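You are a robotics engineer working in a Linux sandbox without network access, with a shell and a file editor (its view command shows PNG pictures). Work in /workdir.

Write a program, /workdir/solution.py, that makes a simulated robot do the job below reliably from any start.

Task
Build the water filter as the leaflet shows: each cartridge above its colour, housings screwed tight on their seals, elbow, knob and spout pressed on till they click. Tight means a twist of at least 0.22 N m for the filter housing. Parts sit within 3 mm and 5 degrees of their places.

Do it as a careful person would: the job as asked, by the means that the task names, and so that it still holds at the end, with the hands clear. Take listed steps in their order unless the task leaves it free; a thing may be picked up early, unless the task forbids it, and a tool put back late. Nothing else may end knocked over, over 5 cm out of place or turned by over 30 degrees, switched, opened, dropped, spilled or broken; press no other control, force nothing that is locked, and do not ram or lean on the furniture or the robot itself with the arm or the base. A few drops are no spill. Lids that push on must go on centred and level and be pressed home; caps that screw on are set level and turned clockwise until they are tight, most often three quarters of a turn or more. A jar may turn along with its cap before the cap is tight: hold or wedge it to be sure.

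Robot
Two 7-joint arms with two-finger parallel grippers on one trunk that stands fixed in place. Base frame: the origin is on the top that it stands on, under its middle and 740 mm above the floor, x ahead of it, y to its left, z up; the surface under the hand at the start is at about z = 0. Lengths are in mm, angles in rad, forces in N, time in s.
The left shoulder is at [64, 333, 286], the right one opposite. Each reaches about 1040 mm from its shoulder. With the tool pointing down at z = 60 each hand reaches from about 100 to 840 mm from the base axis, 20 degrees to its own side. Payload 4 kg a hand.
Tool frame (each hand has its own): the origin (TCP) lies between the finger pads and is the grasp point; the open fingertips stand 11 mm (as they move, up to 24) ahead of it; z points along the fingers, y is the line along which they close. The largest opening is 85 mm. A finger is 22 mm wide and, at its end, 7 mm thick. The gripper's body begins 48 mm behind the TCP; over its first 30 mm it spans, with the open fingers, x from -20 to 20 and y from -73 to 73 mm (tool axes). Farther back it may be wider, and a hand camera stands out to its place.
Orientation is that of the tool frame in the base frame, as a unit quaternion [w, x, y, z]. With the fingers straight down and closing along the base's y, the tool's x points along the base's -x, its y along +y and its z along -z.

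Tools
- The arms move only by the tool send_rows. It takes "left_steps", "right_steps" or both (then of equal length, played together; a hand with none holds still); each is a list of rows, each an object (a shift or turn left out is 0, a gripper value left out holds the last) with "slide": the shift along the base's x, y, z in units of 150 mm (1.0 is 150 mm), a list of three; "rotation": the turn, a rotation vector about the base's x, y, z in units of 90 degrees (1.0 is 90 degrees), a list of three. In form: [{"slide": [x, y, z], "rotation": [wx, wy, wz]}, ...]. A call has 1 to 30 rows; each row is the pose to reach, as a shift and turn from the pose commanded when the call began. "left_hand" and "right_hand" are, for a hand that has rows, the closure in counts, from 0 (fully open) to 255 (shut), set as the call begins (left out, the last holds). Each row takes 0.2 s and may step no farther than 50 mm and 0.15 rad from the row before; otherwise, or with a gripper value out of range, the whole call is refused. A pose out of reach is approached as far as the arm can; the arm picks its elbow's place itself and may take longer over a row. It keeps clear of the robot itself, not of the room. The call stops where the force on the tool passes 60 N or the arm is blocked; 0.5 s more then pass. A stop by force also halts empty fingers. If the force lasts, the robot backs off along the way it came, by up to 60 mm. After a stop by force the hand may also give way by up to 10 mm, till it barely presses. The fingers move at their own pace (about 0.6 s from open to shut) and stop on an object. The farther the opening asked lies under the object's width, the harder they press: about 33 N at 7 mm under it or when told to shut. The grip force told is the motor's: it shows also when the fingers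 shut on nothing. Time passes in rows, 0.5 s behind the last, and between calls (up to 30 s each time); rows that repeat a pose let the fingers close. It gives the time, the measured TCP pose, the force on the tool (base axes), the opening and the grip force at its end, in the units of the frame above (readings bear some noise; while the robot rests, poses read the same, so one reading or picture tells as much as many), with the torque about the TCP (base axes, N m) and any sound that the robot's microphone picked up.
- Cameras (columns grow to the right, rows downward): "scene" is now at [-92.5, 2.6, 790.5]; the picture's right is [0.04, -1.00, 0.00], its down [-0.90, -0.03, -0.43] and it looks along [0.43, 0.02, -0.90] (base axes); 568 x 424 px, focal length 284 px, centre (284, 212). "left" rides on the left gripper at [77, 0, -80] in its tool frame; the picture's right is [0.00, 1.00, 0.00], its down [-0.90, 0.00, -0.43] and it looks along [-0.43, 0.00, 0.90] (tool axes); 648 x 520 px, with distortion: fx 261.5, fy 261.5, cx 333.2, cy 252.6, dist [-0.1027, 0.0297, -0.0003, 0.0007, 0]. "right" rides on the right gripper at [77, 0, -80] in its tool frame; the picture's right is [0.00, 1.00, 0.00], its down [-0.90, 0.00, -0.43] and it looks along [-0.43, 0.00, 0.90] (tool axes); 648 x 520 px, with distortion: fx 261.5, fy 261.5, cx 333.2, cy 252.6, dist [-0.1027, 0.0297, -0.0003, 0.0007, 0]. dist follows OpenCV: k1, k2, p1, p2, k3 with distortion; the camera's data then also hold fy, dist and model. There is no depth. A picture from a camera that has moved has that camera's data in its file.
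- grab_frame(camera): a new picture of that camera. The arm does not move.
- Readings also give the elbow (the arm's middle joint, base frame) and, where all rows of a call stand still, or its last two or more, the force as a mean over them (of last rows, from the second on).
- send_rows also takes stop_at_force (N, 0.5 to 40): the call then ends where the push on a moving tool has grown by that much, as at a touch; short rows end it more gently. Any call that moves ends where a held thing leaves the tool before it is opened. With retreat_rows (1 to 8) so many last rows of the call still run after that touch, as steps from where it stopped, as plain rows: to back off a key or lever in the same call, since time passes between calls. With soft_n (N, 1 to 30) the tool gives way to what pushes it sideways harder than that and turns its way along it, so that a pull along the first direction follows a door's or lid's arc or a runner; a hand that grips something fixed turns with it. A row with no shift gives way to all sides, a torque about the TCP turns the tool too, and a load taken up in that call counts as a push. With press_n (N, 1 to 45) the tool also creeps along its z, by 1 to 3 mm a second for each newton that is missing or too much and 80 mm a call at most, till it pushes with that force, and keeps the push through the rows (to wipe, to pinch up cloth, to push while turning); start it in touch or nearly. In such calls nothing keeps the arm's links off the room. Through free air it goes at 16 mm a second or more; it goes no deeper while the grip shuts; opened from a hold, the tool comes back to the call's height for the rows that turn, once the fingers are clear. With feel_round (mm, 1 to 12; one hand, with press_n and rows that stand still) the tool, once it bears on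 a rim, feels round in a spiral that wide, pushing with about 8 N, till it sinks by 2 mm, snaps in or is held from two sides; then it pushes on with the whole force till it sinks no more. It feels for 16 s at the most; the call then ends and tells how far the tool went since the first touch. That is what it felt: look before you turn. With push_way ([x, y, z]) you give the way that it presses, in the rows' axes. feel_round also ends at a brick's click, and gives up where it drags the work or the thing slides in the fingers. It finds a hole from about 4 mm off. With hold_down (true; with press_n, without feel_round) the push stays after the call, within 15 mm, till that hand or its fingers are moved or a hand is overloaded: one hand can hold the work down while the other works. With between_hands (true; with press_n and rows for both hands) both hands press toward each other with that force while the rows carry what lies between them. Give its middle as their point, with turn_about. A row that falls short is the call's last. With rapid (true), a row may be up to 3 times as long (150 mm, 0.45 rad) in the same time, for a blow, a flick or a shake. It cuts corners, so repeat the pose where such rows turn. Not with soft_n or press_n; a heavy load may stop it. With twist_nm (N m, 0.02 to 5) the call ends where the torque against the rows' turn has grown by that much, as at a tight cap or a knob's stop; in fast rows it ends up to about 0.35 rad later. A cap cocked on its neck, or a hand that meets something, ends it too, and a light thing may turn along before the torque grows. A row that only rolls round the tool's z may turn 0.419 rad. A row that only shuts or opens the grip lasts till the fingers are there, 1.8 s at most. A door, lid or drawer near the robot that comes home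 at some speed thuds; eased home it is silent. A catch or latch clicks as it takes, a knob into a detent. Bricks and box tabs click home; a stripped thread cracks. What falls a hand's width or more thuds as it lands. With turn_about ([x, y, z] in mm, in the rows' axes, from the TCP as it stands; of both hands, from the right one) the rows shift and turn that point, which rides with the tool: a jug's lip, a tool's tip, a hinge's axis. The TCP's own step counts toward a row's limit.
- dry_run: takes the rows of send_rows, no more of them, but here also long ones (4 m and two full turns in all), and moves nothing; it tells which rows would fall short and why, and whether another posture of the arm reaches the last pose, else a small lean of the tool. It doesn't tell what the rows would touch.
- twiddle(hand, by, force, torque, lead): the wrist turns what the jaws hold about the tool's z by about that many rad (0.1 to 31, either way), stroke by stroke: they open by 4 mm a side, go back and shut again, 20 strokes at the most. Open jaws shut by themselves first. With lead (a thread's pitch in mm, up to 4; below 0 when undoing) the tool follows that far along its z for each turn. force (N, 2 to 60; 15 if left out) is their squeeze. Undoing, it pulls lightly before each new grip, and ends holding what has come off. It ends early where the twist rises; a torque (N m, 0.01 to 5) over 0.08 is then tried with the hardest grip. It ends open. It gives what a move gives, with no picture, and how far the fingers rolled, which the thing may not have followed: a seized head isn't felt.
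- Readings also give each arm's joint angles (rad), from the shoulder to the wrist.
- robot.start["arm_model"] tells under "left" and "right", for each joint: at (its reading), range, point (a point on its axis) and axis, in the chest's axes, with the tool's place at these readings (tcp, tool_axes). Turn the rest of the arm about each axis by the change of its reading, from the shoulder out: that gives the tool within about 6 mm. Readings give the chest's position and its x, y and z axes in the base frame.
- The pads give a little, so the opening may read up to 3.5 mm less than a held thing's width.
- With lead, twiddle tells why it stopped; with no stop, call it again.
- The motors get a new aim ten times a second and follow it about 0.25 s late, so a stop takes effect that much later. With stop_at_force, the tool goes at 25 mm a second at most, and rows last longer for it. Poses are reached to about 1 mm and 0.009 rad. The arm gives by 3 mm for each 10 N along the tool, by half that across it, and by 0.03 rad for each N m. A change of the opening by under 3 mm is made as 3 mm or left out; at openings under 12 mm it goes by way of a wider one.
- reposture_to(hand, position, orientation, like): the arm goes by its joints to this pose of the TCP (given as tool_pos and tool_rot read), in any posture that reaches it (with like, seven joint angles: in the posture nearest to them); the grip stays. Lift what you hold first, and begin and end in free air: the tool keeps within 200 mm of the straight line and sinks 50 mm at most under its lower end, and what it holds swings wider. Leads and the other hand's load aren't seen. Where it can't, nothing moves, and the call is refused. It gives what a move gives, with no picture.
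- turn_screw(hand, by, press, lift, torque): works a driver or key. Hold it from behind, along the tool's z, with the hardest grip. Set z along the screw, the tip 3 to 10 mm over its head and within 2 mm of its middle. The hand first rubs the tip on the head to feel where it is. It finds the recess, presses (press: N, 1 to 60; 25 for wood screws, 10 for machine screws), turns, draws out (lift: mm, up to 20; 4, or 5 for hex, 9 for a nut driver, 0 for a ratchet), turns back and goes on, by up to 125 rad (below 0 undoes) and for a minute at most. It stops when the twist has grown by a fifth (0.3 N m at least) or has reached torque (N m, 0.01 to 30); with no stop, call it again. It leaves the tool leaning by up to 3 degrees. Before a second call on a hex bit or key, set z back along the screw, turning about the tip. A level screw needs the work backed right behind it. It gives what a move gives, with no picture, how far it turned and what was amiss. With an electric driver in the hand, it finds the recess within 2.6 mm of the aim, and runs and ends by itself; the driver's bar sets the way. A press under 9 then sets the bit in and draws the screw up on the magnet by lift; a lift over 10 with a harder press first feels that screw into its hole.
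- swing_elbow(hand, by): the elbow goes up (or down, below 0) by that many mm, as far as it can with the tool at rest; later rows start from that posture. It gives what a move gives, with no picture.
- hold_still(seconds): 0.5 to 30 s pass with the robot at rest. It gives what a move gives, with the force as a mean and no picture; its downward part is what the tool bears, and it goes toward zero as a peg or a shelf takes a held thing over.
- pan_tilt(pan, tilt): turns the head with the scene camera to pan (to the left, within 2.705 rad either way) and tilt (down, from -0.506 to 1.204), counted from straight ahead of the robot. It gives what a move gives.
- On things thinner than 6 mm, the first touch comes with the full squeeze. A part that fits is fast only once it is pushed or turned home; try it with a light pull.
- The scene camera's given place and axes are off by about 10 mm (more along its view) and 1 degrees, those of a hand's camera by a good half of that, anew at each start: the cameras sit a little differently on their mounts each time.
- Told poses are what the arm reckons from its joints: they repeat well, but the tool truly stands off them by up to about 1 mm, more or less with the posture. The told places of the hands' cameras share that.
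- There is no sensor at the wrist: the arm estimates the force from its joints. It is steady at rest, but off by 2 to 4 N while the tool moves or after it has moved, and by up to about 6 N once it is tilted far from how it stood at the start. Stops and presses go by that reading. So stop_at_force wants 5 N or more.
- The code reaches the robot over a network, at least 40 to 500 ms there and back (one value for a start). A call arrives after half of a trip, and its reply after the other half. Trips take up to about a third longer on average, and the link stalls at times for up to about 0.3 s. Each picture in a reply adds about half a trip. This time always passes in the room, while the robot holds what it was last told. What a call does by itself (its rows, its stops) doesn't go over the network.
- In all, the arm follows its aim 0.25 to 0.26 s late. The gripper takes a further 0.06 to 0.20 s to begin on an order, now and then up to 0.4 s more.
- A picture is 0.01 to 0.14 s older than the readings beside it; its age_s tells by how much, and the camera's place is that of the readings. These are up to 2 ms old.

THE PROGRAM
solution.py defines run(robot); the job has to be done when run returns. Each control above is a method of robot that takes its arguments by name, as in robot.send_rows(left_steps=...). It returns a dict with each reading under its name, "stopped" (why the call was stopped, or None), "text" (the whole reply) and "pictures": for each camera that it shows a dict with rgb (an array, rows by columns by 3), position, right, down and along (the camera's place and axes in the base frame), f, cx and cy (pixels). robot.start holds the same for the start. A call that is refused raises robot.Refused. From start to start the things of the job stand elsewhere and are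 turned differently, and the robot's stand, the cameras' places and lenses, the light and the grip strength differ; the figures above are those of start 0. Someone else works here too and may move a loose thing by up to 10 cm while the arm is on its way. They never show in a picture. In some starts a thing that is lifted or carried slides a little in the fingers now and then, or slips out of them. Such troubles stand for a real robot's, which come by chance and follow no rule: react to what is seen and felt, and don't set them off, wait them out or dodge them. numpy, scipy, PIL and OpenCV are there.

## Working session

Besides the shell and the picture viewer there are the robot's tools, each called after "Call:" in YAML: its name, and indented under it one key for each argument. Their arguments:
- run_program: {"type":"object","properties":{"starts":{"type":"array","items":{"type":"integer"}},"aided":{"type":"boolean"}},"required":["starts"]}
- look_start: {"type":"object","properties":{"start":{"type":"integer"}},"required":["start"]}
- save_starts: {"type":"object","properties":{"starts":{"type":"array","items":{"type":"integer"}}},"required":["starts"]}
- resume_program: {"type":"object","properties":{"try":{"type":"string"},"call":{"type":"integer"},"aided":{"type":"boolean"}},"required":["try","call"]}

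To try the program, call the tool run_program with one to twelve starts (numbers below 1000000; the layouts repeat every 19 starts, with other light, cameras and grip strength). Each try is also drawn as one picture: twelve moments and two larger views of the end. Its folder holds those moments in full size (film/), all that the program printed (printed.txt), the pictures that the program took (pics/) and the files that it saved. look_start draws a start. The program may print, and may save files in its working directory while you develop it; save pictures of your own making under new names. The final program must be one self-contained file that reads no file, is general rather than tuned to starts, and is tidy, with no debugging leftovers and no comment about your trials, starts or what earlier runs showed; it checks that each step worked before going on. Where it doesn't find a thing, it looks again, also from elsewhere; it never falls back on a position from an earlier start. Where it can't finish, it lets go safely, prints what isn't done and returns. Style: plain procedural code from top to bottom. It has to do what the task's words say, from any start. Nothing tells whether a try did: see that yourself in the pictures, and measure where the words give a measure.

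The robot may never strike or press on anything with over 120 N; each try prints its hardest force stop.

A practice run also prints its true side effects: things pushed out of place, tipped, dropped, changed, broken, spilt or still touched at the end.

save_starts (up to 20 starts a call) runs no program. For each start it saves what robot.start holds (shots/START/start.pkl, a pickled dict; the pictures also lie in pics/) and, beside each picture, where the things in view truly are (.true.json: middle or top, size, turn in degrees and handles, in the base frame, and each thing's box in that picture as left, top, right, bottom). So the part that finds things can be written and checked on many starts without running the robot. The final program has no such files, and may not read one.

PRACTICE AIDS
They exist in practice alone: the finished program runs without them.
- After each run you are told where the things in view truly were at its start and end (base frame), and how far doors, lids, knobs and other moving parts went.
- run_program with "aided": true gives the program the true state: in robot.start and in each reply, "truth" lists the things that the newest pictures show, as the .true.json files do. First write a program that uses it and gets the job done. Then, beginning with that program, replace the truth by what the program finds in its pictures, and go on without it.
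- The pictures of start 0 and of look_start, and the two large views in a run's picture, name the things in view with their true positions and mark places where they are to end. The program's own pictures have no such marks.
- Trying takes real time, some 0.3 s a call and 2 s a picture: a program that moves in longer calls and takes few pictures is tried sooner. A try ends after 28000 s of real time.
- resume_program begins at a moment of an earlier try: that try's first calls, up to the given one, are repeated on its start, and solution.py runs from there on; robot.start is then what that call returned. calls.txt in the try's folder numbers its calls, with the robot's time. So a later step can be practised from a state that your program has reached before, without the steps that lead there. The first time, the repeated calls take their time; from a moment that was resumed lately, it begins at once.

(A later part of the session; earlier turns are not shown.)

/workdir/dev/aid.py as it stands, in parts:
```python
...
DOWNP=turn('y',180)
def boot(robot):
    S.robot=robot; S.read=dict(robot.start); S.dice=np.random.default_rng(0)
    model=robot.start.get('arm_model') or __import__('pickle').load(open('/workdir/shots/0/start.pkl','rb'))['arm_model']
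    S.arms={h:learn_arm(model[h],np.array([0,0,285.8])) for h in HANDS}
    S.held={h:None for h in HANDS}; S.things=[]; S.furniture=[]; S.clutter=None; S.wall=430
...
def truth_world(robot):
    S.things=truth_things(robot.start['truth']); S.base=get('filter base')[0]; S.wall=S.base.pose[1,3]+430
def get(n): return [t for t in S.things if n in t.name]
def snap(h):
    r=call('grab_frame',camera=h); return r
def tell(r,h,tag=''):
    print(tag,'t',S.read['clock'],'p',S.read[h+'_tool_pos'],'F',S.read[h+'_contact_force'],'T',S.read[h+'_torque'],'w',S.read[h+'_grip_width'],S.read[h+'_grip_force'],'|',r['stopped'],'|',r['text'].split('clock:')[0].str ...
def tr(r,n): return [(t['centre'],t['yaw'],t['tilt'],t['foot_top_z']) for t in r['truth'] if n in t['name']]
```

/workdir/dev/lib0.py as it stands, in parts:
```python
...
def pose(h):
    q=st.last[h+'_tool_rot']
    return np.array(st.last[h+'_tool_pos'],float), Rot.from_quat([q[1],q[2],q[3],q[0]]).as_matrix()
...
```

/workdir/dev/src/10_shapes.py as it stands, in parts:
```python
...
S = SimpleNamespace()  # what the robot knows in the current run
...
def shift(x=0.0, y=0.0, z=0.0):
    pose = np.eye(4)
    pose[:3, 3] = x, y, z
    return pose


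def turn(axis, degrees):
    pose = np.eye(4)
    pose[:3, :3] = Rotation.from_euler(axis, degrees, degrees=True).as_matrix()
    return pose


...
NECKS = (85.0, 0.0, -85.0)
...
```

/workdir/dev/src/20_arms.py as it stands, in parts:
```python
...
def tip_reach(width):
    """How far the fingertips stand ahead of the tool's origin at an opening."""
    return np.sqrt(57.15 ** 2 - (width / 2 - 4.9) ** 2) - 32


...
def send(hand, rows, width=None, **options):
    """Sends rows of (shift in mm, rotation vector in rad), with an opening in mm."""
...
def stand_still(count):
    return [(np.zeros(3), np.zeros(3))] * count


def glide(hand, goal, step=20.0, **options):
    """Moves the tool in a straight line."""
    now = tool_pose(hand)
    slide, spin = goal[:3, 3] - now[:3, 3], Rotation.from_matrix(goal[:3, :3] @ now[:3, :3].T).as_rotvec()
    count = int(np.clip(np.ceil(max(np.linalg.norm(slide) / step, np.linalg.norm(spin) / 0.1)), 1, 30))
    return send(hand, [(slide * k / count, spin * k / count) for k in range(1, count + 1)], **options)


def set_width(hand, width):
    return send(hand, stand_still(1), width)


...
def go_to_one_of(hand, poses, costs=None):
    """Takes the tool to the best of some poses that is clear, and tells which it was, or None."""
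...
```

```bash
cd /workdir; cat dev/src/20_arms.py; cat dev/mk.sh dev/aid.py dev/wrap.py dev/e1.py
```

```text
# ---------------------------------------------------------------- the arms

OPEN = 85.0
TRUNK = [rod((0, 0, 0), (0, 0, 90), 48), block((-70, -26, 50), (80, 26, 115)),
         rod((0, 0, 100), (-110, 0, 760), 32), rod((-110, 0, 700), (-110, 0, 900), 100),
         *[rod((60, y, 0), (60, y, 330), 50) for y in (330, -330)]]


def tip_reach(width):
    """How far the fingertips stand ahead of the tool's origin at an opening."""
    return np.sqrt(57.15 ** 2 - (width / 2 - 4.9) ** 2) - 32


def finger_balls(width):
    """Spheres in the tool's frame that fill both fingers with their links."""
    y, z = width / 2, tip_reach(width)
    one = [(x, y + t, z, 0) for x in (-11, 11) for t in (0, 7)]
    one += [(x, y + 3.5, z - d, 3.5) for x in (-7.5, 0, 7.5) for d in (3.5, 12, 22, 33)]
    one += [(0, y + 8, z - d, 7) for d in (12, 22, 32)]
    one += [(x, y + t, z - d, 9) for x in (-7, 7) for t, d in ((9, 44), (24, 50))]
    one += [(x, (y + 24) * (1 - k) + 60 * k, (z - 50) * (1 - k) - 82 * k, 10) for x in (-6, 6) for k in (0.5, 1)]
    one += [(x, (y + 9) / 2 + 6, (z - 44) / 2 - 38, 9) for x in (-11, 11)]
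    one = np.array(one)
    return np.vstack([one, one * [1, -1, 1, 1]])


HAND_BALLS = np.array([(0, y, -64, 17) for y in (-16, 0, 16)] + [(0, y, -86, 21) for y in (-25, 25)]
                      + [(0, 0, z, 41) for z in (-120, -155, -190, -225, -260)]
                      + [(-43, y, z, 17) for y in (-7, 7) for z in (-93, -106)]
                      + [(80, 0, -97, 26), (50, 0, -112, 12)] + [(60, y, -153, 21) for y in (-28, 0, 28)], float)


def hand_balls(width):
    return np.vstack([finger_balls(width), HAND_BALLS])


def learn_arm(model, chest):
    axes = unit(np.array(model["axis"], float))
    cross = np.array([np.cross(np.eye(3), axis) for axis in axes])
    tool = shift(*(np.array(model["tcp"]) + chest))
    tool[:3, :3] = Rotation.from_matrix(np.array(model["tool_axes"]).T).as_matrix()
    return SimpleNamespace(at=np.array(model["at"]), axes=axes, cross=cross, tool=tool,
                           points=np.array(model["point"]) + chest, limits=np.array(model["range"]))


def forward(hand, joints):
    """Tool poses, joint places and joint axes for rows of joint angles."""
    arm = S.arms[hand]
    change = np.atleast_2d(joints) - arm.at
    pose = np.tile(np.eye(4), (len(change), 1, 1))
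    points, axes = [], []
    for i, (k, point) in enumerate(zip(arm.cross, arm.points)):
        points.append(pose[:, :3, :3] @ point + pose[:, :3, 3])
        axes.append(pose[:, :3, :3] @ arm.axes[i])
        a = change[:, i, None, None]
        step = np.eye(3) + np.sin(a) * k + (1 - np.cos(a)) * (k @ k)
        pose[:, :3, :3] = pose[:, :3, :3] @ step
        pose[:, :3, 3] = points[-1] - pose[:, :3, :3] @ point
    return pose @ arm.tool, np.stack(points, 1), np.stack(axes, 1)


def converge(hand, joints, goals, rounds):
    """Moves rows of joint angles the least way to the goal poses; also gives what is left, in mm."""
    for k in range(rounds + 1):
        tool, points, axes = forward(hand, joints)
        spin = 0.5 * np.cross(tool[:, :3, :3], goals[..., :3, :3], axis=-2).sum(-1)
        error = np.c_[(goals[..., :3, 3] - tool[:, :3, 3]) / 1000, spin]
        if k == rounds:
            return joints, np.linalg.norm(error, axis=1) * 1000
        jac = np.concatenate([np.cross(axes, tool[:, None, :3, 3] - points) / 1000, axes], 2)
        gain = np.linalg.solve(np.swapaxes(jac, 1, 2) @ jac + 1e-5 * np.eye(6), error[..., None])
        joints = joints + np.clip((jac @ gain)[..., 0], -0.3, 0.3)


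def zyz_angles(rot):
    """Both sets of z-y-z angles of rotation matrices."""
    first = np.stack([np.arctan2(rot[..., 1, 2], rot[..., 0, 2]), np.arccos(np.clip(rot[..., 2, 2], -1, 1)),
                      np.arctan2(rot[..., 2, 1], -rot[..., 2, 0])], -1)
    second = np.stack([first[..., 0] + np.pi, -first[..., 1], first[..., 2] + np.pi], -1)
    return first, second


def postures(hand, goals):
    """Joint angles that reach the goal poses with the elbow swung to several places, and their goals' numbers."""
    tool, points, axes = (v[0] for v in forward(hand, np.zeros(7)))
    shoulder = np.r_[points[0, :2], points[1, 2]]
    upper, fore, reach = np.diff([points[1, 2], points[3, 2], points[5, 2], tool[2, 3]])
    swings = np.radians([0, -20, 20, -40, 40, -62, 62, -85, 85])
    index, swing = np.repeat(np.arange(len(goals)), len(swings)), np.tile(swings, len(goals))[:, None]
    span = goals[index, :3, 3] - reach * goals[index, :3, 2] - shoulder
    far = np.linalg.norm(span, axis=1, keepdims=True)
    keep = (far[:, 0] > 235) & (far[:, 0] < upper + fore - 8)
    index, swing, far, along = index[keep], swing[keep], far[keep], unit(span[keep])
    side = unit(np.cross(UP, along))
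    out = np.cross(along, side) * np.cos(swing) + side * np.sin(swing)
    cos = (upper ** 2 + far ** 2 - fore ** 2) / (2 * upper * far)
    z3, y3 = cos * along + np.sqrt(1 - cos ** 2) * out, np.cross(out, along)
    z4 = unit(far * along - upper * z3)
    bend = np.arccos((z3 * z4).sum(1, keepdims=True))
    wrist = np.stack([np.cross(y3, z4), y3, z4], 1) @ goals[index, :3, :3] @ tool[:3, :3].T
    rows = np.vstack([np.c_[a, bend, b] for a in zyz_angles(np.stack([np.cross(y3, z3), y3, z3], 2))
                      for b in zyz_angles(wrist)])
    rows = (rows * np.sign(axes.sum(1)) + np.pi) % (2 * np.pi) - np.pi
    index = np.tile(index, 4)
    keep = joint_room(hand, rows) > -0.05
    if not keep.any():
        return rows[keep], index[keep]
    rows, left = converge(hand, rows[keep], goals[index[keep]], 4)
    return rows[left < 1], index[keep][left < 1]


def joint_room(hand, joints):
    """How far the nearest joint is from its stop, in rad."""
    limits = S.arms[hand].limits
    return np.minimum(joints - limits[:, 0], limits[:, 1] - joints).min(-1)


def arm_balls(points, axes):
    """Centres and radii of spheres that fill the upper arm and the forearm."""
    k = np.array([0.3, 0.5, 0.7, 0.88])[:, None]
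    shoulder, elbow, wrist = points[:, 1, None], points[:, 3, None], points[:, 5, None]
    sides = np.array([-1.0, 1.0])[:, None]
    centres = [shoulder + k * (elbow - shoulder), elbow + 28 * sides * axes[:, 3, None],
               elbow + k * (wrist - elbow), wrist + 20 * sides * axes[:, 5, None]]
    return np.concatenate(centres, 1), np.array([54] * 4 + [52] * 2 + [50, 46, 44, 44] + [42] * 2, float)


def other_hand(hand):
    return HANDS[1 - HANDS.index(hand)]


def tool_pose(hand):
    w, x, y, z = S.read[hand + "_tool_rot"]
    pose = shift(*S.read[hand + "_tool_pos"])
    pose[:3, :3] = Rotation.from_quat([x, y, z, w]).as_matrix()
    return pose


def joints_of(hand):
    return np.array(S.read[hand + "_joint angles"])


def width_of(hand):
    return S.read[hand + "_grip_width"]


# ---------------------------------------------------------------- keeping clear

FAR = 40.0  # gaps wider than this are all the same


def gap_to_pieces(pieces, pose, centres, radii, gap):
    """Lowers the spheres' gaps to their distances from the pieces."""
    corners = place(pose, np.vstack([piece.points for piece in pieces]))
    reach = (radii + FAR)[:, None]
    near = np.flatnonzero(((centres > corners.min(0) - reach) & (centres < corners.max(0) + reach)).all(1))
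    if len(near):
        for piece in pieces:
            gap[near] = np.minimum(gap[near], depth_field(piece, pose, centres[near]) - radii[near])


def room_gap(centres, radii, skip=None, table=True):
    """The least gap, for each row of spheres, to the table, the room and all things but the skipped one."""
    shape = centres.shape[:-1]
    centres, radii = centres.reshape(-1, 3), np.broadcast_to(radii, shape).ravel()
    gap = np.minimum(FAR, S.wall - centres[:, 1] - radii)
    if table:
        gap = np.minimum(gap, centres[:, 2] - radii)
    if S.furniture:
        gap_to_pieces(S.furniture, np.eye(4), centres, radii, gap)
    if S.clutter is not None:
        cells = ((centres - S.clutter.origin) / S.clutter.cell).T
        near = np.flatnonzero(((cells >= 0) & (cells <= np.array(S.clutter.field.shape)[:, None] - 1)).all(0))
        gap[near] = np.minimum(gap[near], ndimage.map_coordinates(S.clutter.field, cells[:, near], order=1) - radii[near])
    for thing in S.things:
        if thing is not skip and thing.pose is not None:
            gap_to_pieces(SHAPES[thing.kind], thing.pose, centres, radii, gap)
    return gap.reshape(shape).min(-1)


def body_gap(hand, centres, radii):
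    """The least gap, for each row of spheres, to the trunk, the arms' feet and the other arm."""
    shape = centres.shape[:-1]
    centres, radii = centres.reshape(-1, 3), np.broadcast_to(radii, shape).ravel()
    gap = np.full(len(radii), FAR)
    tool, points, axes = (v[0] for v in forward(other_hand(hand), joints_of(other_hand(hand))))
    limbs = [rod(points[1], points[3], 70, 6), rod(points[3], points[5], 70, 6), rod(points[5], tool[:3, 3], 95, 6)]
    for piece in TRUNK + limbs + [rod(p - 70 * UP, p + 70 * UP, 70, 6) for p in points[[1, 3, 5]]]:
        gap_to_pieces([piece], np.eye(4), centres, radii, gap)
    return gap.reshape(shape).min(-1)


def limb_gap(hand, joints):
    """The least gap of the arm's links, and of the hand to its own upper arm."""
    tool, points, axes = forward(hand, joints)
    centres, radii = arm_balls(points, axes)
    grip = place(tool, HAND_BALLS[:, :3])
    own = np.linalg.norm(grip[:, :, None] - centres[:, None, :4], axis=-1) - HAND_BALLS[:, 3, None] - radii[:4]
    return np.minimum.reduce([room_gap(centres, radii), body_gap(hand, centres[:, 1:], radii[1:]), own.min((1, 2))])


def hand_gap(hand, tools, balls, skip=None):
    centres = place(tools, balls[:, :3])
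    return np.minimum(room_gap(centres, balls[:, 3], skip), body_gap(hand, centres, balls[:, 3]) - 8)


def carried_balls(hand):
    """Spheres in the tool's frame for the hand as it is now, with what it holds."""
    balls, held = hand_balls(width_of(hand)), S.held[hand]
    if held:
        own = balls_of(held.kind)
        balls = np.vstack([balls, np.c_[place(held.in_hand, own[:, :3]), own[:, 3]]])
    return balls


def best_posture(hand, ways, costs, spare=0.15):
    """Picks one of several ways, each a list of tool poses to pass in straight lines, and a posture for it.

    Gives the way's number, the joint angles at its first pose and the total cost, or None.
    """
    ways = np.array(ways)
    rows, index = postures(hand, ways[:, 0])
    if not len(rows):
        return None
    now, score, room, gap = rows, np.array(costs, float)[index], joint_room(hand, rows), limb_gap(hand, rows)
    keep = (room > spare) & (gap > 8)
    rows, now, index, score, room, gap = (v[keep] for v in (rows, now, index, score, room, gap))
    bent = np.abs(now[:, 5])
    for leg in range(1, ways.shape[1]):
        if not len(rows):
            return None
        for k in (1 / 3, 2 / 3, 1):
            now, left = converge(hand, now, ways[index, leg - 1] * (1 - k) + ways[index, leg] * k, 2)
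            room = np.minimum(room, np.where(left < 2, joint_room(hand, now), -1))
            bent = np.minimum(bent, np.abs(now[:, 5]))
        gap = np.minimum(gap, limb_gap(hand, now))
    score = (score + 6 * np.maximum(0.45 - room, 0) + 0.08 * np.maximum(30 - gap, 0) + 5 * np.maximum(0.4 - bent, 0)
             + 0.25 * np.linalg.norm(rows - joints_of(hand), axis=1) + 0.5 * np.abs(rows[:, 1])
             + 1.5 * np.maximum(0.7 - now[:, 3], 0))
    score[(room < spare) | (gap < 8)] = np.inf
    if not len(score) or not np.isfinite(score.min()):
        return None
    best = np.argmin(score)
    return index[best], rows[best], score[best]


# ---------------------------------------------------------------- moving

def call(name, **arguments):
    reply = getattr(S.robot, name)(**arguments)
    S.read.update({key: value for key, value in reply.items() if key != "pictures"})
    return reply


def send(hand, rows, width=None, **options):
    """Sends rows of (shift in mm, rotation vector in rad), with an opening in mm."""
    options[hand + "_steps"] = [{"slide": [float(v) / 150 for v in slide], "rotation": [float(v) * 2 / np.pi for v in spin]}
                                for slide, spin in rows]
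    if width is not None:
        options[hand + "_hand"] = int(np.clip(round((OPEN + 0.2 - width) * 3), 0, 255))
    return call("send_rows", **options)


def stand_still(count):
    return [(np.zeros(3), np.zeros(3))] * count


def glide(hand, goal, step=20.0, **options):
    """Moves the tool in a straight line."""
    now = tool_pose(hand)
    slide, spin = goal[:3, 3] - now[:3, 3], Rotation.from_matrix(goal[:3, :3] @ now[:3, :3].T).as_rotvec()
    count = int(np.clip(np.ceil(max(np.linalg.norm(slide) / step, np.linalg.norm(spin) / 0.1)), 1, 30))
    return send(hand, [(slide * k / count, spin * k / count) for k in range(1, count + 1)], **options)


def set_width(hand, width):
    return send(hand, stand_still(1), width)


def leg_gap(hand, start, end, balls):
    """The gaps along a straight way in joint space."""
    count = int(np.abs(end - start).max() / 0.04) + 2
    rows = np.linspace(start, end, count)
    return np.minimum(limb_gap(hand, rows), hand_gap(hand, forward(hand, rows)[0], balls, S.held[hand]))


def find_route(hand, start, end):
    """Joint angles to pass between two postures, so that nothing is touched."""
    balls = carried_balls(hand)
    ends = [leg_gap(hand, q, q, balls)[0] for q in (start, end)]

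    def free(a, b):
        gaps = leg_gap(hand, a, b, balls)
        rows = np.linspace(a, b, len(gaps))
        need = [gap - 2 + 20 * np.abs(rows - q).max(1) for gap, q in zip(ends, (start, end))]
        return (gaps >= np.minimum.reduce([*need, np.full(len(gaps), 20.0)])).all()

    if free(start, end):
        return [end]
    trees = [[[start]], [[end]]]
    for tree, q in zip(trees, (start, end)):
        pose = forward(hand, q)[0]
        for rise in ((0, 0, 70), (0, -30, 140), (-40, -60, 220)):
            via = converge(hand, q[None], shift(*rise) @ pose, 6)[0][0]
            if joint_room(hand, via) > 0.05 and free(tree[-1][-1], via):
                tree.append(tree[-1] + [via])
    pairs = sorted(((a, b) for a in trees[0] for b in trees[1]), key=lambda pair: len(pair[0]) + len(pair[1]))
    for a, b in pairs[1:]:
        if free(a[-1], b[-1]):
            return a[1:] + b[::-1]
    limits = S.arms[hand].limits
    for attempt in range(400):
        mix = S.dice.random()
        via = start * mix + end * (1 - mix) + S.dice.normal(0, 0.25 + attempt / 400, 7)
        via = np.clip(via, limits[:, 0] + 0.1, limits[:, 1] - 0.1)
        if leg_gap(hand, via, via, balls)[0] < 25:
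            continue
        links = []
        for tree in trees:
            nearest = sorted(tree, key=lambda path: np.linalg.norm(path[-1] - via) + 0.3 * len(path))[:2]
            links.append(next((path for path in nearest if free(path[-1], via)), None))
            if links[-1]:
                tree.append(links[-1] + [via])
        if all(links):
            return links[0][1:] + [via] + links[1][::-1]
    raise Setback(f"no clear way for the {hand} arm")


def swing_to(hand, joints, pose=None, depth=0):
    """Goes straight through joint space, in pieces along which the tool stays near a straight line."""
    rows = np.linspace(joints_of(hand), joints, 13)
    tools = forward(hand, rows)[0]
    points = tools[:, :3, 3]
    bulge = np.linalg.norm(points - np.linspace(points[0], points[-1], 13), axis=1).max()
    if bulge < 150 and points[:, 2].min() > points[[0, -1], 2].min() - 30:
        goal = tools[-1] if pose is None else pose
        x, y, z, w = Rotation.from_matrix(goal[:3, :3]).as_quat()
        try:
            reply = call("reposture_to", hand=hand, position=[float(v) for v in goal[:3, 3]],
                         orientation=[float(v) for v in (w, x, y, z)], like=[float(v) for v in joints])
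            if reply["stopped"]:
                raise Setback(reply["stopped"])
            return
        except S.robot.Refused as refusal:
            if depth >= 3:
                raise Setback(str(refusal))
    swing_to(hand, rows[6], None, depth + 1)
    swing_to(hand, joints, pose, depth + 1)


def travel(hand, joints, pose):
    route = find_route(hand, joints_of(hand), joints)
    for via in route[:-1]:
        swing_to(hand, via)
    swing_to(hand, joints, pose)


def go_to_one_of(hand, poses, costs=None):
    """Takes the tool to the best of some poses that is clear, and tells which it was, or None."""
    poses = np.array(poses)
    costs = np.zeros(len(poses)) if costs is None else np.array(costs, float)
    gaps = hand_gap(hand, poses, carried_balls(hand), S.held[hand])
    clear = np.flatnonzero(gaps > 15)
    found = len(clear) and best_posture(hand, poses[clear, None], costs[clear] + 0.03 * (FAR - gaps[clear]))
    if not found:
        return None
    travel(hand, found[1], poses[clear[found[0]]])
    return clear[found[0]]


#!/bin/bash
# usage: mk.sh exp.py  -> solution.py = sources + dev helpers + experiment
cd /workdir; cat dev/src/*.py dev/aid.py dev/wrap.py $1 > solution.py
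cat >> solution.py <<'X'

def run(robot):
    robot=Rec(robot)
    try: exp(robot)
    finally: robot.dump()
X
# dev helpers: world from truth
np.set_printoptions(precision=2,suppress=True,linewidth=170)
DOWNP=turn('y',180)
def boot(robot):
    S.robot=robot; S.read=dict(robot.start); S.dice=np.random.default_rng(0)
    model=robot.start.get('arm_model') or __import__('pickle').load(open('/workdir/shots/0/start.pkl','rb'))['arm_model']
    S.arms={h:learn_arm(model[h],np.array([0,0,285.8])) for h in HANDS}
    S.held={h:None for h in HANDS}; S.things=[]; S.furniture=[]; S.clutter=None; S.wall=430
def truth_things(tr):
    out=[]
    for t in tr:
        n=t['name']; c=np.array(t['centre']); yaw=t['yaw']; k=None
        if n=='filter base': k,p='base',shift(c[0],c[1])@turn('z',yaw+90)
        elif n=='seal board': k,p='board',shift(c[0],c[1])@turn('z',yaw+90)
        elif n=='housing seal': k,p='seal',shift(c[0],c[1],t['foot_top_z'][0])
        elif n.endswith(' cartridge') and 'tap' not in n: k,p='cartridge',shift(c[0],c[1],t['foot_top_z'][0])
        elif n=='valve knob': k,p='knob',shift(c[0],c[1],t['foot_top_z'][0])
        elif n=='filter housing':
            a=np.radians(yaw); b=np.radians(t['tilt']); ax=np.array([np.cos(a)*np.sin(b),np.sin(a)*np.sin(b),np.cos(b)]); k,p='housing',frame_along(c-46*ax,ax)
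        elif n=='inlet elbow': k,p='elbow',shift(c[0],c[1],8.5)@turn('z',yaw)@turn('x',90)@shift(-8.75,0,-21)
        elif n=='swivel spout': k,p='spout',shift(c[0],c[1],9)@turn('z',yaw+77)@turn('x',93)@shift(-22,0,-65)
        elif n=='filter leaflet': S.furniture=[block((0,-210,0),(100,210,310),shift(c[0],c[1])@turn('z',yaw+90)@shift(-96)@turn('y',25))]
        if k: out.append(SimpleNamespace(kind=k,name=n,pose=p,in_hand=None))
    return out
def truth_world(robot):
    S.things=truth_things(robot.start['truth']); S.base=get('filter base')[0]; S.wall=S.base.pose[1,3]+430
def get(n): return [t for t in S.things if n in t.name]
def snap(h):
    r=call('grab_frame',camera=h); return r
def tell(r,h,tag=''):
    print(tag,'t',S.read['clock'],'p',S.read[h+'_tool_pos'],'F',S.read[h+'_contact_force'],'T',S.read[h+'_torque'],'w',S.read[h+'_grip_width'],S.read[h+'_grip_force'],'|',r['stopped'],'|',r['text'].split('clock:')[0].strip(),[ (k,v) for k,v in r.items() if 'sound' in k or 'heard' in k])
def tr(r,n): return [(t['centre'],t['yaw'],t['tilt'],t['foot_top_z']) for t in r['truth'] if n in t['name']]
import pickle, time
class Rec:
    def __init__(s,robot,pics=True):
        s._r=robot; s.start=robot.start; s.Refused=robot.Refused; s.log=[dict(name='start',args={},out=robot.start)]; s.t0=time.time()
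    def __getattr__(s,n):
        f=getattr(s._r,n)
        def g(**k):
            t=time.time()
            try: r=f(**k)
            except s.Refused as e:
                s.log.append(dict(name=n,args=k,out=None,err=str(e))); raise
            s.log.append(dict(name=n,args=k,out=r,dt=time.time()-t)); return r
        return g
    def dump(s): pickle.dump(s.log,open('log.pkl','wb')); print('real time',round(time.time()-s.t0))
def exp(robot):
    boot(robot); truth_world(robot); h='right'; B=S.base.pose
    def top(p,z,yaw=0): return shift(p[0],p[1],z)@turn('z',yaw)@DOWNP
    def touch(p,z0,w):
        set_width(h,w); glide(h,top(p,z0+tip_reach(w)+10,-90)); f0=call('hold_still',seconds=.5)[h+'_mean force'][2]
        glide(h,top(p,z0+tip_reach(w)-8,-90),1,stop_at_force=10); r=call('hold_still',seconds=.5)
        f=r[h+'_mean force'][2]-f0; print('touch',p,w,'F',round(f,1),'tip z',round(r[h+'_tool_pos'][2]-tip_reach(w),2),r[h+'_grip_width'])
        glide(h,top(p,100,-90))
    go_to_one_of(h,[top((170,-170),100,-90)])
    for w in (85,50,20): touch((170,-170),0,w)
    glide(h,top((365,-32),100,-90)); touch((365,-32),30,50); touch((365,-32),30,20)
    glide(h,top((365,10),100,-90)); touch((365,10),46,36);  touch((365,10),44,2)
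    glide(h,top((254,-50),100,-90)); touch((254,-50),6,30)
    seals=sorted(get('housing seal'),key=lambda t:t.pose[1,3])
    for i,(seal,w) in enumerate(zip(seals,(50,47,44))):
        c=seal.pose[:3,3]; n=(B@shift(0,NECKS[2-i]))[:3,3]
        set_width(h,68)
        glide(h,top(c,100,-90))
        z=18.5+tip_reach(w)-8
        tell(glide(h,top(c,z,-90),stop_at_force=8),h,'down'); glide(h,top(c,z,-90))
        tell(set_width(h,w),h,'grip'); snap(h)
        tell(glide(h,top(c,90,-90),10),h,'lift'); print(tr(snap(h),'housing seal'))
        glide(h,top(n,90,-90)); glide(h,top(n,85,-90)); print(tr(snap(h),'housing seal'))
        tell(glide(h,top(n,z-18.5+42,-90),3,stop_at_force=8),h,'put'); print(tr(snap(h),'housing seal'))
        tell(set_width(h,64),h,'open'); glide(h,top(n,110,-90)); print(tr(snap(h),'housing seal'))
```

View /workdir/start0/pics/000_scene.png

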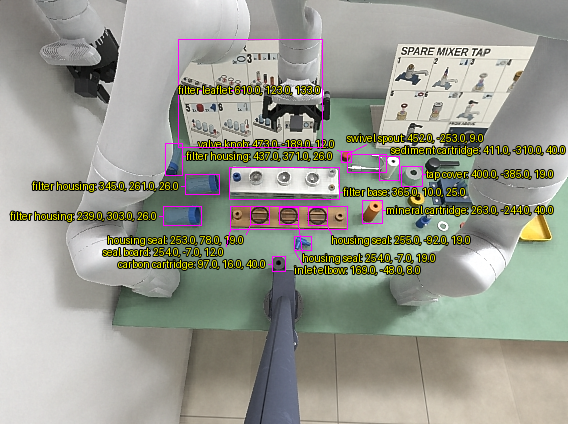

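```bash
cd /workdir; ls runs/*/pics | head -120; cat dev/mont.py; cat runs/008_start0/printed.txt; cat start0/pics/000_scene.true.json 2>/dev/null | head -50; ls start0/pics shots/0 shots/0/pics
```

```text
runs/002_start0/pics:
000_left.json
000_left.png
000_right.json
000_right.png
000_scene.json
000_scene.png
003_scene.json
003_scene.png
005_left.json
005_left.png
008_left.json
008_left.png
010_left.json
010_left.png
013_left.json
013_left.png
017_right.json
017_right.png
019_right.json
019_right.png
021_right.json
021_right.png
024_right.json
024_right.png
026_right.json
026_right.png
029_right.json
029_right.png

runs/003_start0/pics:
000_left.json
000_left.png
000_right.json
000_right.png
000_scene.json
000_scene.png
005_right.json
005_right.png
009_right.json
009_right.png
014_right.json
014_right.png
019_right.json
019_right.png
024_right.json
024_right.png
030_right.json
030_right.png
034_right.json
034_right.png
039_right.json
039_right.png
044_right.json
044_right.png
049_right.json
049_right.png
055_left.json
055_left.png
060_left.json
060_left.png
064_left.json
064_left.png

runs/004_start0/pics:
000_left.json
000_left.png
000_right.json
000_right.png
000_scene.json
000_scene.png
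004_right.json
004_right.png
009_right.json
009_right.png
014_right.json
014_right.png
019_right.json
019_right.png
024_right.json
024_right.png
029_right.json
029_right.png
034_right.json
034_right.png
039_right.json
039_right.png
044_right.json
044_right.png
049_right.json
049_right.png
054_right.json
054_right.png
059_right.json
059_right.png
065_right.json
065_right.png
070_right.json
070_right.png
075_right.json
075_right.png
079_right.json
079_right.png
084_right.json
084_right.png
088_left.json
088_left.png
090_left.json
090_left.png
093_left.json
093_left.png
095_left.json
095_left.png
096_scene.json
096_scene.png

runs/006_start14/pics:
000_left.json
000_left.png
000_right.json
import sys
from PIL import Image, ImageDraw
def mont(files,out,cols=2,scale=1.0,rot=0,crop=None):
    ims=[]
    for f in files:
        im=Image.open(f).convert('RGB')
        if crop: im=im.crop(crop)
        if rot: im=im.rotate(rot,expand=True)
        im=im.resize((int(im.width*scale),int(im.height*scale)),Image.LANCZOS)
        ImageDraw.Draw(im).text((3,3),'/'.join(f.split('/')[-3:]),fill=(255,255,0))
        ims.append(im)
    w=max(i.width for i in ims);h=max(i.height for i in ims)
    W=Image.new('RGB',(w*min(cols,len(ims)),h*((len(ims)+cols-1)//cols)))
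    for i,im in enumerate(ims): W.paste(im,((i%cols)*w,(i//cols)*h))
    W.save(out)
if __name__=='__main__':
    import argparse
    a=argparse.ArgumentParser(); a.add_argument('f',nargs='+'); a.add_argument('-o',default='/tmp/m.png'); a.add_argument('-c',type=int,default=2); a.add_argument('-s',type=float,default=1); a.add_argument('-r',type=int,default=0); a.add_argument('-x',default=None)
    a=a.parse_args(); mont(a.f,a.o,a.c,a.s,a.r,tuple(map(int,a.x.split(','))) if a.x else None)
touch (170, -170) 85 F -0.2 tip z 33.16 85.2
touch (170, -170) 50 F 1.2 tip z 50.9 50.1
touch (170, -170) 20 F 1.0 tip z 71.58 19.2
touch (365, -32) 50 F 0.9 tip z 33.4 50.1
touch (365, -32) 20 F 0.9 tip z 33.18 20.0
touch (365, 10) 36 F 0.2 tip z 49.17 36.0
touch (365, 10) 2 F 0.7 tip z 45.88 1.6
touch (254, -50) 30 F -0.8 tip z 7.15 29.6
down t 98.2 p [255.3, -91.5, 32.5] F [0.6, -1.1, -0.4] T [0.22, 0.09, 0.09] w 67.6 0.1 | None |  []
grip t 100.6 p [255.3, -92.2, 31.6] F [0.2, -0.2, -0.8] T [0.11, 0.08, 0.08] w 50.4 0.6 | None |  []
lift t 103.3 p [255.0, -92.3, 90.0] F [0.3, -1.0, -1.1] T [0.05, 0.16, -0.13] w 49.7 0.0 | None |  []
[([253.0, 78.0, 19.0], -89.0, 0, [16.0, 21.0]), ([254.0, -7.0, 19.0], -89.0, 0, [16.0, 21.0]), ([256.0, -92.0, 19.0], -90.0, 0, [16.0, 21.0])]
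[([253.0, 78.0, 19.0], -89.0, 0, [16.0, 21.0]), ([254.0, -7.0, 19.0], -89.0, 0, [16.0, 21.0]), ([256.0, -92.0, 19.0], -90.0, 0, [16.0, 21.0])]
put t 110.9 p [365.0, -74.3, 55.0] F [0.7, -0.8, -0.3] T [0.15, 0.01, 0.14] w 49.7 0.1 | None |  []
[([253.0, 78.0, 19.0], -89.0, 0, [16.0, 21.0]), ([254.0, -7.0, 19.0], -89.0, 0, [16.0, 21.0]), ([256.0, -92.0, 19.0], -90.0, 0, [16.0, 21.0])]
open t 112.8 p [365.1, -74.5, 55.2] F [0.6, -0.8, -0.2] T [0.14, 0.0, 0.15] w 63.6 0.0 | None |  []
[([253.0, 78.0, 19.0], -89.0, 0, [16.0, 21.0]), ([254.0, -7.0, 19.0], -89.0, 0, [16.0, 21.0]), ([256.0, -92.0, 19.0], -90.0, 0, [16.0, 21.0])]
down t 122.1 p [254.2, -6.3, 33.3] F [-0.1, -1.5, 0.1] T [0.25, 0.03, 0.08] w 67.6 0.0 | None |  []
grip t 124.4 p [254.1, -7.5, 32.2] F [0.6, -0.4, 0.8] T [0.1, 0.1, 0.07] w 47.2 0.6 | None |  []
lift t 127.0 p [253.9, -6.7, 90.6] F [-1.0, -0.8, 0.3] T [0.07, -0.08, -0.13] w 47.2 1.3 | None |  []
[([253.0, 78.0, 19.0], -89.0, 0, [16.0, 21.0]), ([256.0, -6.0, 19.0], -90.0, 0, [16.0, 21.0]), ([256.0, -92.0, 19.0], -90.0, 0, [16.0, 21.0])]
[([253.0, 78.0, 19.0], -89.0, 0, [16.0, 21.0]), ([256.0, -6.0, 19.0], -90.0, 0, [16.0, 21.0]), ([256.0, -92.0, 19.0], -90.0, 0, [16.0, 21.0])]
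put t 134.3 p [364.5, 9.9, 56.5] F [0.3, -0.1, -0.7] T [-0.07, 0.09, 0.01] w 46.8 0.1 | None |  []
[([253.0, 78.0, 19.0], -89.0, 0, [16.0, 21.0]), ([256.0, -6.0, 19.0], -90.0, 0, [16.0, 21.0]), ([256.0, -92.0, 19.0], -90.0, 0, [16.0, 21.0])]
open t 136.3 p [364.7, 9.9, 56.7] F [0.9, -0.4, -0.9] T [-0.05, 0.16, 0.04] w 63.6 0.0 | None |  []
[([253.0, 78.0, 19.0], -89.0, 0, [16.0, 21.0]), ([256.0, -6.0, 19.0], -90.0, 0, [16.0, 21.0]), ([256.0, -92.0, 19.0], -90.0, 0, [16.0, 21.0])]
down t 145.6 p [252.6, 78.3, 33.1] F [0.7, -0.4, 0.6] T [0.03, 0.28, 0.1] w 67.6 0.0 | None |  []
grip t 148.0 p [252.8, 78.1, 33.5] F [0.2, -1.1, 1.3] T [0.16, 0.16, 0.06] w 43.9 0.7 | None |  []
lift t 150.6 p [253.7, 77.1, 90.3] F [0.3, -0.5, -0.7] T [0.06, 0.16, -0.05] w 43.6 0.1 | None |  []
[([255.0, 78.0, 19.0], -90.0, 0, [16.0, 21.0]), ([256.0, -6.0, 19.0], -90.0, 0, [16.0, 21.0]), ([256.0, -92.0, 19.0], -90.0, 0, [16.0, 21.0])]
[([255.0, 78.0, 19.0], -90.0, 0, [16.0, 21.0]), ([256.0, -6.0, 19.0], -90.0, 0, [16.0, 21.0]), ([256.0, -92.0, 19.0], -90.0, 0, [16.0, 21.0])]
put t 157.8 p [364.4, 95.5, 56.2] F [1.0, -0.8, -0.2] T [0.06, 0.14, 0.12] w 43.6 0.1 | None |  []
[([255.0, 78.0, 19.0], -90.0, 0, [16.0, 21.0]), ([256.0, -6.0, 19.0], -90.0, 0, [16.0, 21.0]), ([256.0, -92.0, 19.0], -90.0, 0, [16.0, 21.0])]
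open t 159.7 p [364.3, 95.5, 56.3] F [1.0, -0.8, -0.1] T [0.08, 0.13, 0.12] w 63.6 0.1 | None |  []
[([255.0, 78.0, 19.0], -90.0, 0, [16.0, 21.0]), ([256.0, -6.0, 19.0], -90.0, 0, [16.0, 21.0]), ([256.0, -92.0, 19.0], -90.0, 0, [16.0, 21.0])]
real time 55
shots/0:
pics
start.pkl

shots/0/pics:
000_left.json
000_left.png
000_left.true.json
000_right.json
000_right.png
000_right.true.json
000_scene.json
000_scene.png
000_scene.true.json

start0/pics:
000_left.json
000_left.png
000_right.json
000_right.png
000_scene.json
000_scene.png
```

```bash
cd /workdir; python3 dev/mont.py runs/002_start0/pics/0{05,08,10,13}_left.png runs/002_start0/pics/0{17,19,21,24,26,29}_right.png -c 4 -s 0.6 -r 180 -o /tmp/a.png; ls runs/008_start0/pics runs/008_start0/film; cat shots/0/pics/000_scene.true.json | head -c 6000
```

```text
runs/008_start0/film:
00_0s.png
01_15s.png
02_32s.png
03_43s.png
04_54s.png
05_66s.png
06_82s.png
07_95s.png
08_106s.png
09_122s.png
10_146s.png
11_162s.png

runs/008_start0/pics:
000_left.json
000_left.png
000_right.json
000_right.png
000_scene.json
000_scene.png
074_right.json
074_right.png
076_right.json
076_right.png
080_right.json
080_right.png
082_right.json
082_right.png
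086_right.json
086_right.png
093_right.json
093_right.png
095_right.json
095_right.png
099_right.json
099_right.png
101_right.json
101_right.png
105_right.json
105_right.png
112_right.json
112_right.png
114_right.json
114_right.png
118_right.json
118_right.png
120_right.json
120_right.png
123_right.json
123_right.png
{"time_s": 0.0, "things": [{"name": "housing seal", "centre": [253.0, 78.0, 19.0], "size": [53.0, 53.0, 5.0], "yaw": -89.0, "tilt": 0, "foot_top_z": [16.0, 21.0], "box": [250, 206, 269, 224]}, {"name": "sediment cartridge", "centre": [411.0, -310.0, 40.0], "size": [33.0, 33.0, 80.0], "yaw": 155.0, "tilt": 0, "foot_top_z": [0.0, 80.0], "box": [379, 156, 399, 180]}, {"name": "housing seal", "centre": [254.0, -7.0, 19.0], "size": [53.0, 53.0, 5.0], "yaw": -89.0, "tilt": 0, "foot_top_z": [16.0, 21.0], "box": [279, 207, 298, 224]}, {"name": "carbon cartridge", "centre": [97.0, 16.0, 40.0], "size": [33.0, 33.0, 80.0], "yaw": 74.0, "tilt": 0, "foot_top_z": [0.0, 80.0], "box": [272, 256, 285, 271]}, {"name": "housing seal", "centre": [255.0, -92.0, 19.0], "size": [53.0, 53.0, 5.0], "yaw": -89.0, "tilt": 0, "foot_top_z": [16.0, 21.0], "box": [308, 207, 327, 225]}, {"name": "mineral cartridge", "centre": [263.0, -244.0, 40.0], "size": [33.0, 33.0, 80.0], "yaw": -15.0, "tilt": 0, "foot_top_z": [0.0, 80.0], "box": [362, 200, 382, 223]}, {"name": "filter housing", "centre": [437.0, 371.0, 26.0], "size": [54.0, 54.0, 92.0], "yaw": -2.0, "tilt": 92, "foot_top_z": [-2.0, 54.0], "box": [165, 143, 182, 175]}, {"name": "filter housing", "centre": [345.0, 261.0, 26.0], "size": [54.0, 54.0, 92.0], "yaw": 100.0, "tilt": 92, "foot_top_z": [-2.0, 54.0], "box": [185, 174, 219, 194]}, {"name": "filter housing", "centre": [239.0, 303.0, 26.0], "size": [54.0, 54.0, 92.0], "yaw": 94.0,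 "tilt": 92, "foot_top_z": [-2.0, 54.0], "box": [163, 206, 201, 225]}, {"name": "inlet elbow", "centre": [169.0, -48.0, 8.0], "size": [18.0, 35.0, 42.0], "yaw": 158.0, "tilt": 90, "foot_top_z": [-2.0, 19.0], "box": [294, 236, 311, 250]}, {"name": "valve knob", "centre": [473.0, -189.0, 12.0], "size": [27.0, 27.0, 23.0], "yaw": 31.0, "tilt": 0, "foot_top_z": [0.0, 23.0], "box": [341, 151, 351, 162]}, {"name": "swivel spout", "centre": [452.0, -253.0, 9.0], "size": [23.0, 68.0, 130.0], "yaw": -77.0, "tilt": 94, "foot_top_z": [-8.0, 26.0], "box": [347, 154, 386, 172]}, {"name": "filter base", "centre": [365.0, 10.0, 25.0], "size": [330.0, 90.0, 50.0], "yaw": -90.0, "tilt": 0, "foot_top_z": [0.0, 50.0], "box": [229, 167, 339, 199]}, {"name": "seal board", "centre": [254.0, -7.0, 12.0], "size": [340.0, 68.0, 24.0], "yaw": -89.0, "tilt": 0, "foot_top_z": [0.0, 24.0], "box": [230, 206, 347, 229]}, {"name": "filter leaflet", "centre": [610.0, 123.0, 133.0], "size": [420.0, 193.0, 265.0], "yaw": -87.0, "tilt": 0, "foot_top_z": [0.0, 265.0], "box": [178, 39, 322, 147]}, {"name": "tap cover", "centre": [400.0, -385.0, 19.0], "size": [48.0, 48.0, 38.0], "yaw": -90.0, "tilt": 0, "foot_top_z": [0.0, 39.0], "box": [401, 166, 422, 186]}]}
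```

View /tmp/a.png

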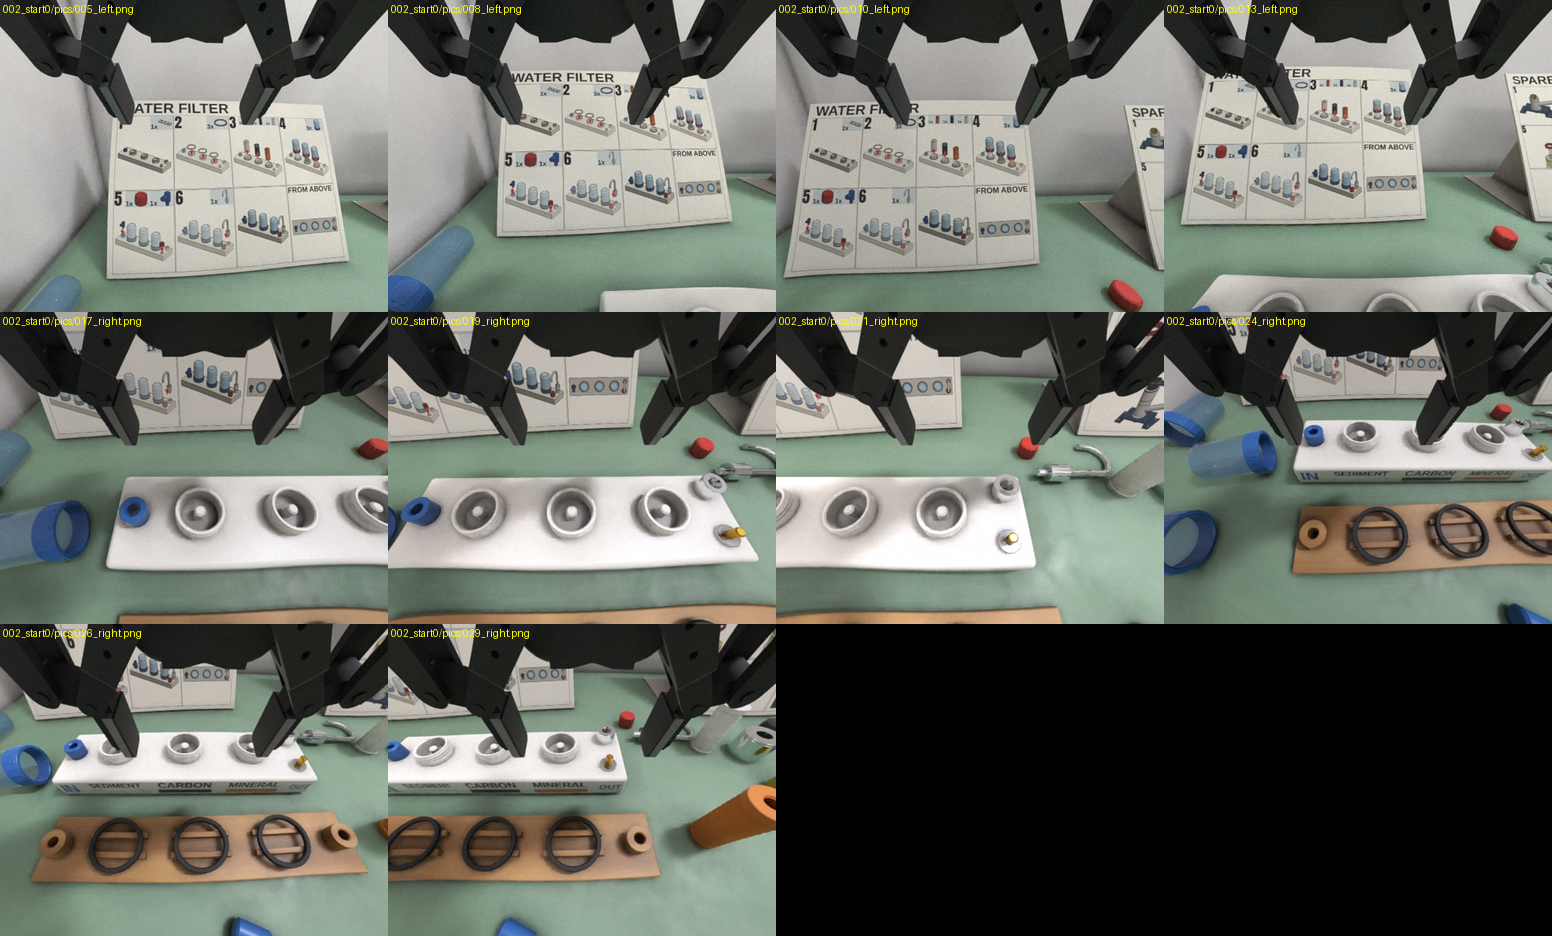

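```bash
cd /workdir; python3 dev/mont.py runs/008_start0/pics/{074,076,093,095,112,114}_right.png -c 3 -s 1.6 -r 180 -x 170,150,490,420 -o /tmp/a.png
```

```text
(no output)
```

View /tmp/a.png

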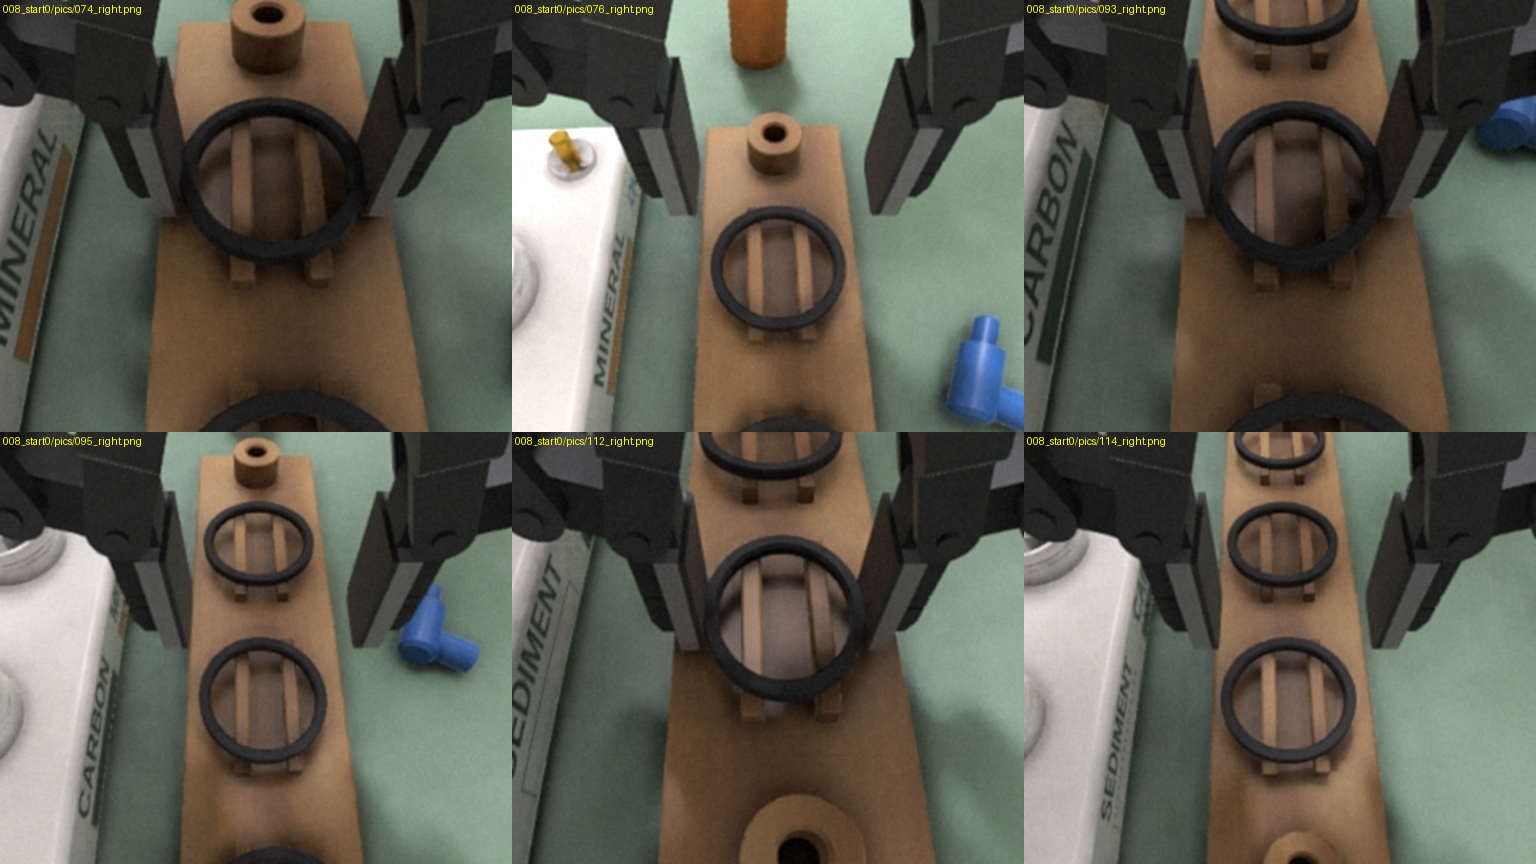

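```bash
cd /workdir; cat > dev/e1.py <<'E'
def exp(robot):
    boot(robot); truth_world(robot); h='right'; B=S.base.pose
    def top(p,z,yaw=0): return shift(p[0],p[1],z)@turn('z',yaw)@DOWNP
    def touch(p,z0,w):
        set_width(h,w); glide(h,top(p,z0+tip_reach(w)+5,-90))
        r=send(h,stand_still(12),press_n=8)
        print('touch',p,w,'F',r[h+'_contact_force'],'tip z',round(r[h+'_tool_pos'][2]-tip_reach(w),2),r[h+'_grip_width'],r['stopped'])
        glide(h,top(p,100,-90))
    go_to_one_of(h,[top((350,-215),100,-90)])
    for w in (85,50,20,2): touch((350,-215),0,w)
    glide(h,top((365,-32),100,-90)); touch((365,-32),30,50); touch((365,-32),30,20)
    glide(h,top((365,10),100,-90)); touch((365,10),46,36)
    seals=sorted(get('housing seal'),key=lambda t:t.pose[1,3])
    for i,(seal,w) in enumerate(zip(seals,(38,28))):
        c=seal.pose[:3,3]; n=(B@shift(0,NECKS[2-i]))[:3,3]
        set_width(h,68)
        glide(h,top(c,100,-90))
        z=18.5+tip_reach(w)-8
        glide(h,top(c,z,-90))
        tell(set_width(h,w),h,'grip'); snap(h)
        tell(glide(h,top(c,z+15,-90),2),h,'lift'); print(tr(snap(h),'housing seal'))
        tell(glide(h,top(c,z+50,-90),5),h,'lift'); print(tr(snap(h),'housing seal'))
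        glide(h,top(c,z,-90),5); set_width(h,68); glide(h,top(c,100,-90)); print(tr(snap(h),'housing seal'))
    c=seals[2].pose[:3,3]+[-22.5,0,0]; n=(B@shift(0,NECKS[0]))[:3,3]+[-22.5,0,0]
    set_width(h,20); glide(h,top(c,100,-90)); z=16.3+tip_reach(5)
    tell(glide(h,top(c,z,-90)),h,'down'); snap(h)
    tell(set_width(h,0),h,'grip'); print(tr(snap(h),'housing seal'))
    tell(glide(h,top(c,90,-90),5),h,'lift'); print(tr(snap(h),'housing seal'))
    glide(h,top(n,90,-90)); print(tr(snap(h),'housing seal'))
    tell(glide(h,top(n,z+32,-90),3),h,'put'); print(tr(snap(h),'housing seal'))
    tell(set_width(h,14),h,'open'); print(tr(snap(h),'housing seal')); glide(h,top(n,110,-90)); print(tr(snap(h),'housing seal'))
E
bash dev/mk.sh dev/e1.py
```

```text
(no output)
```

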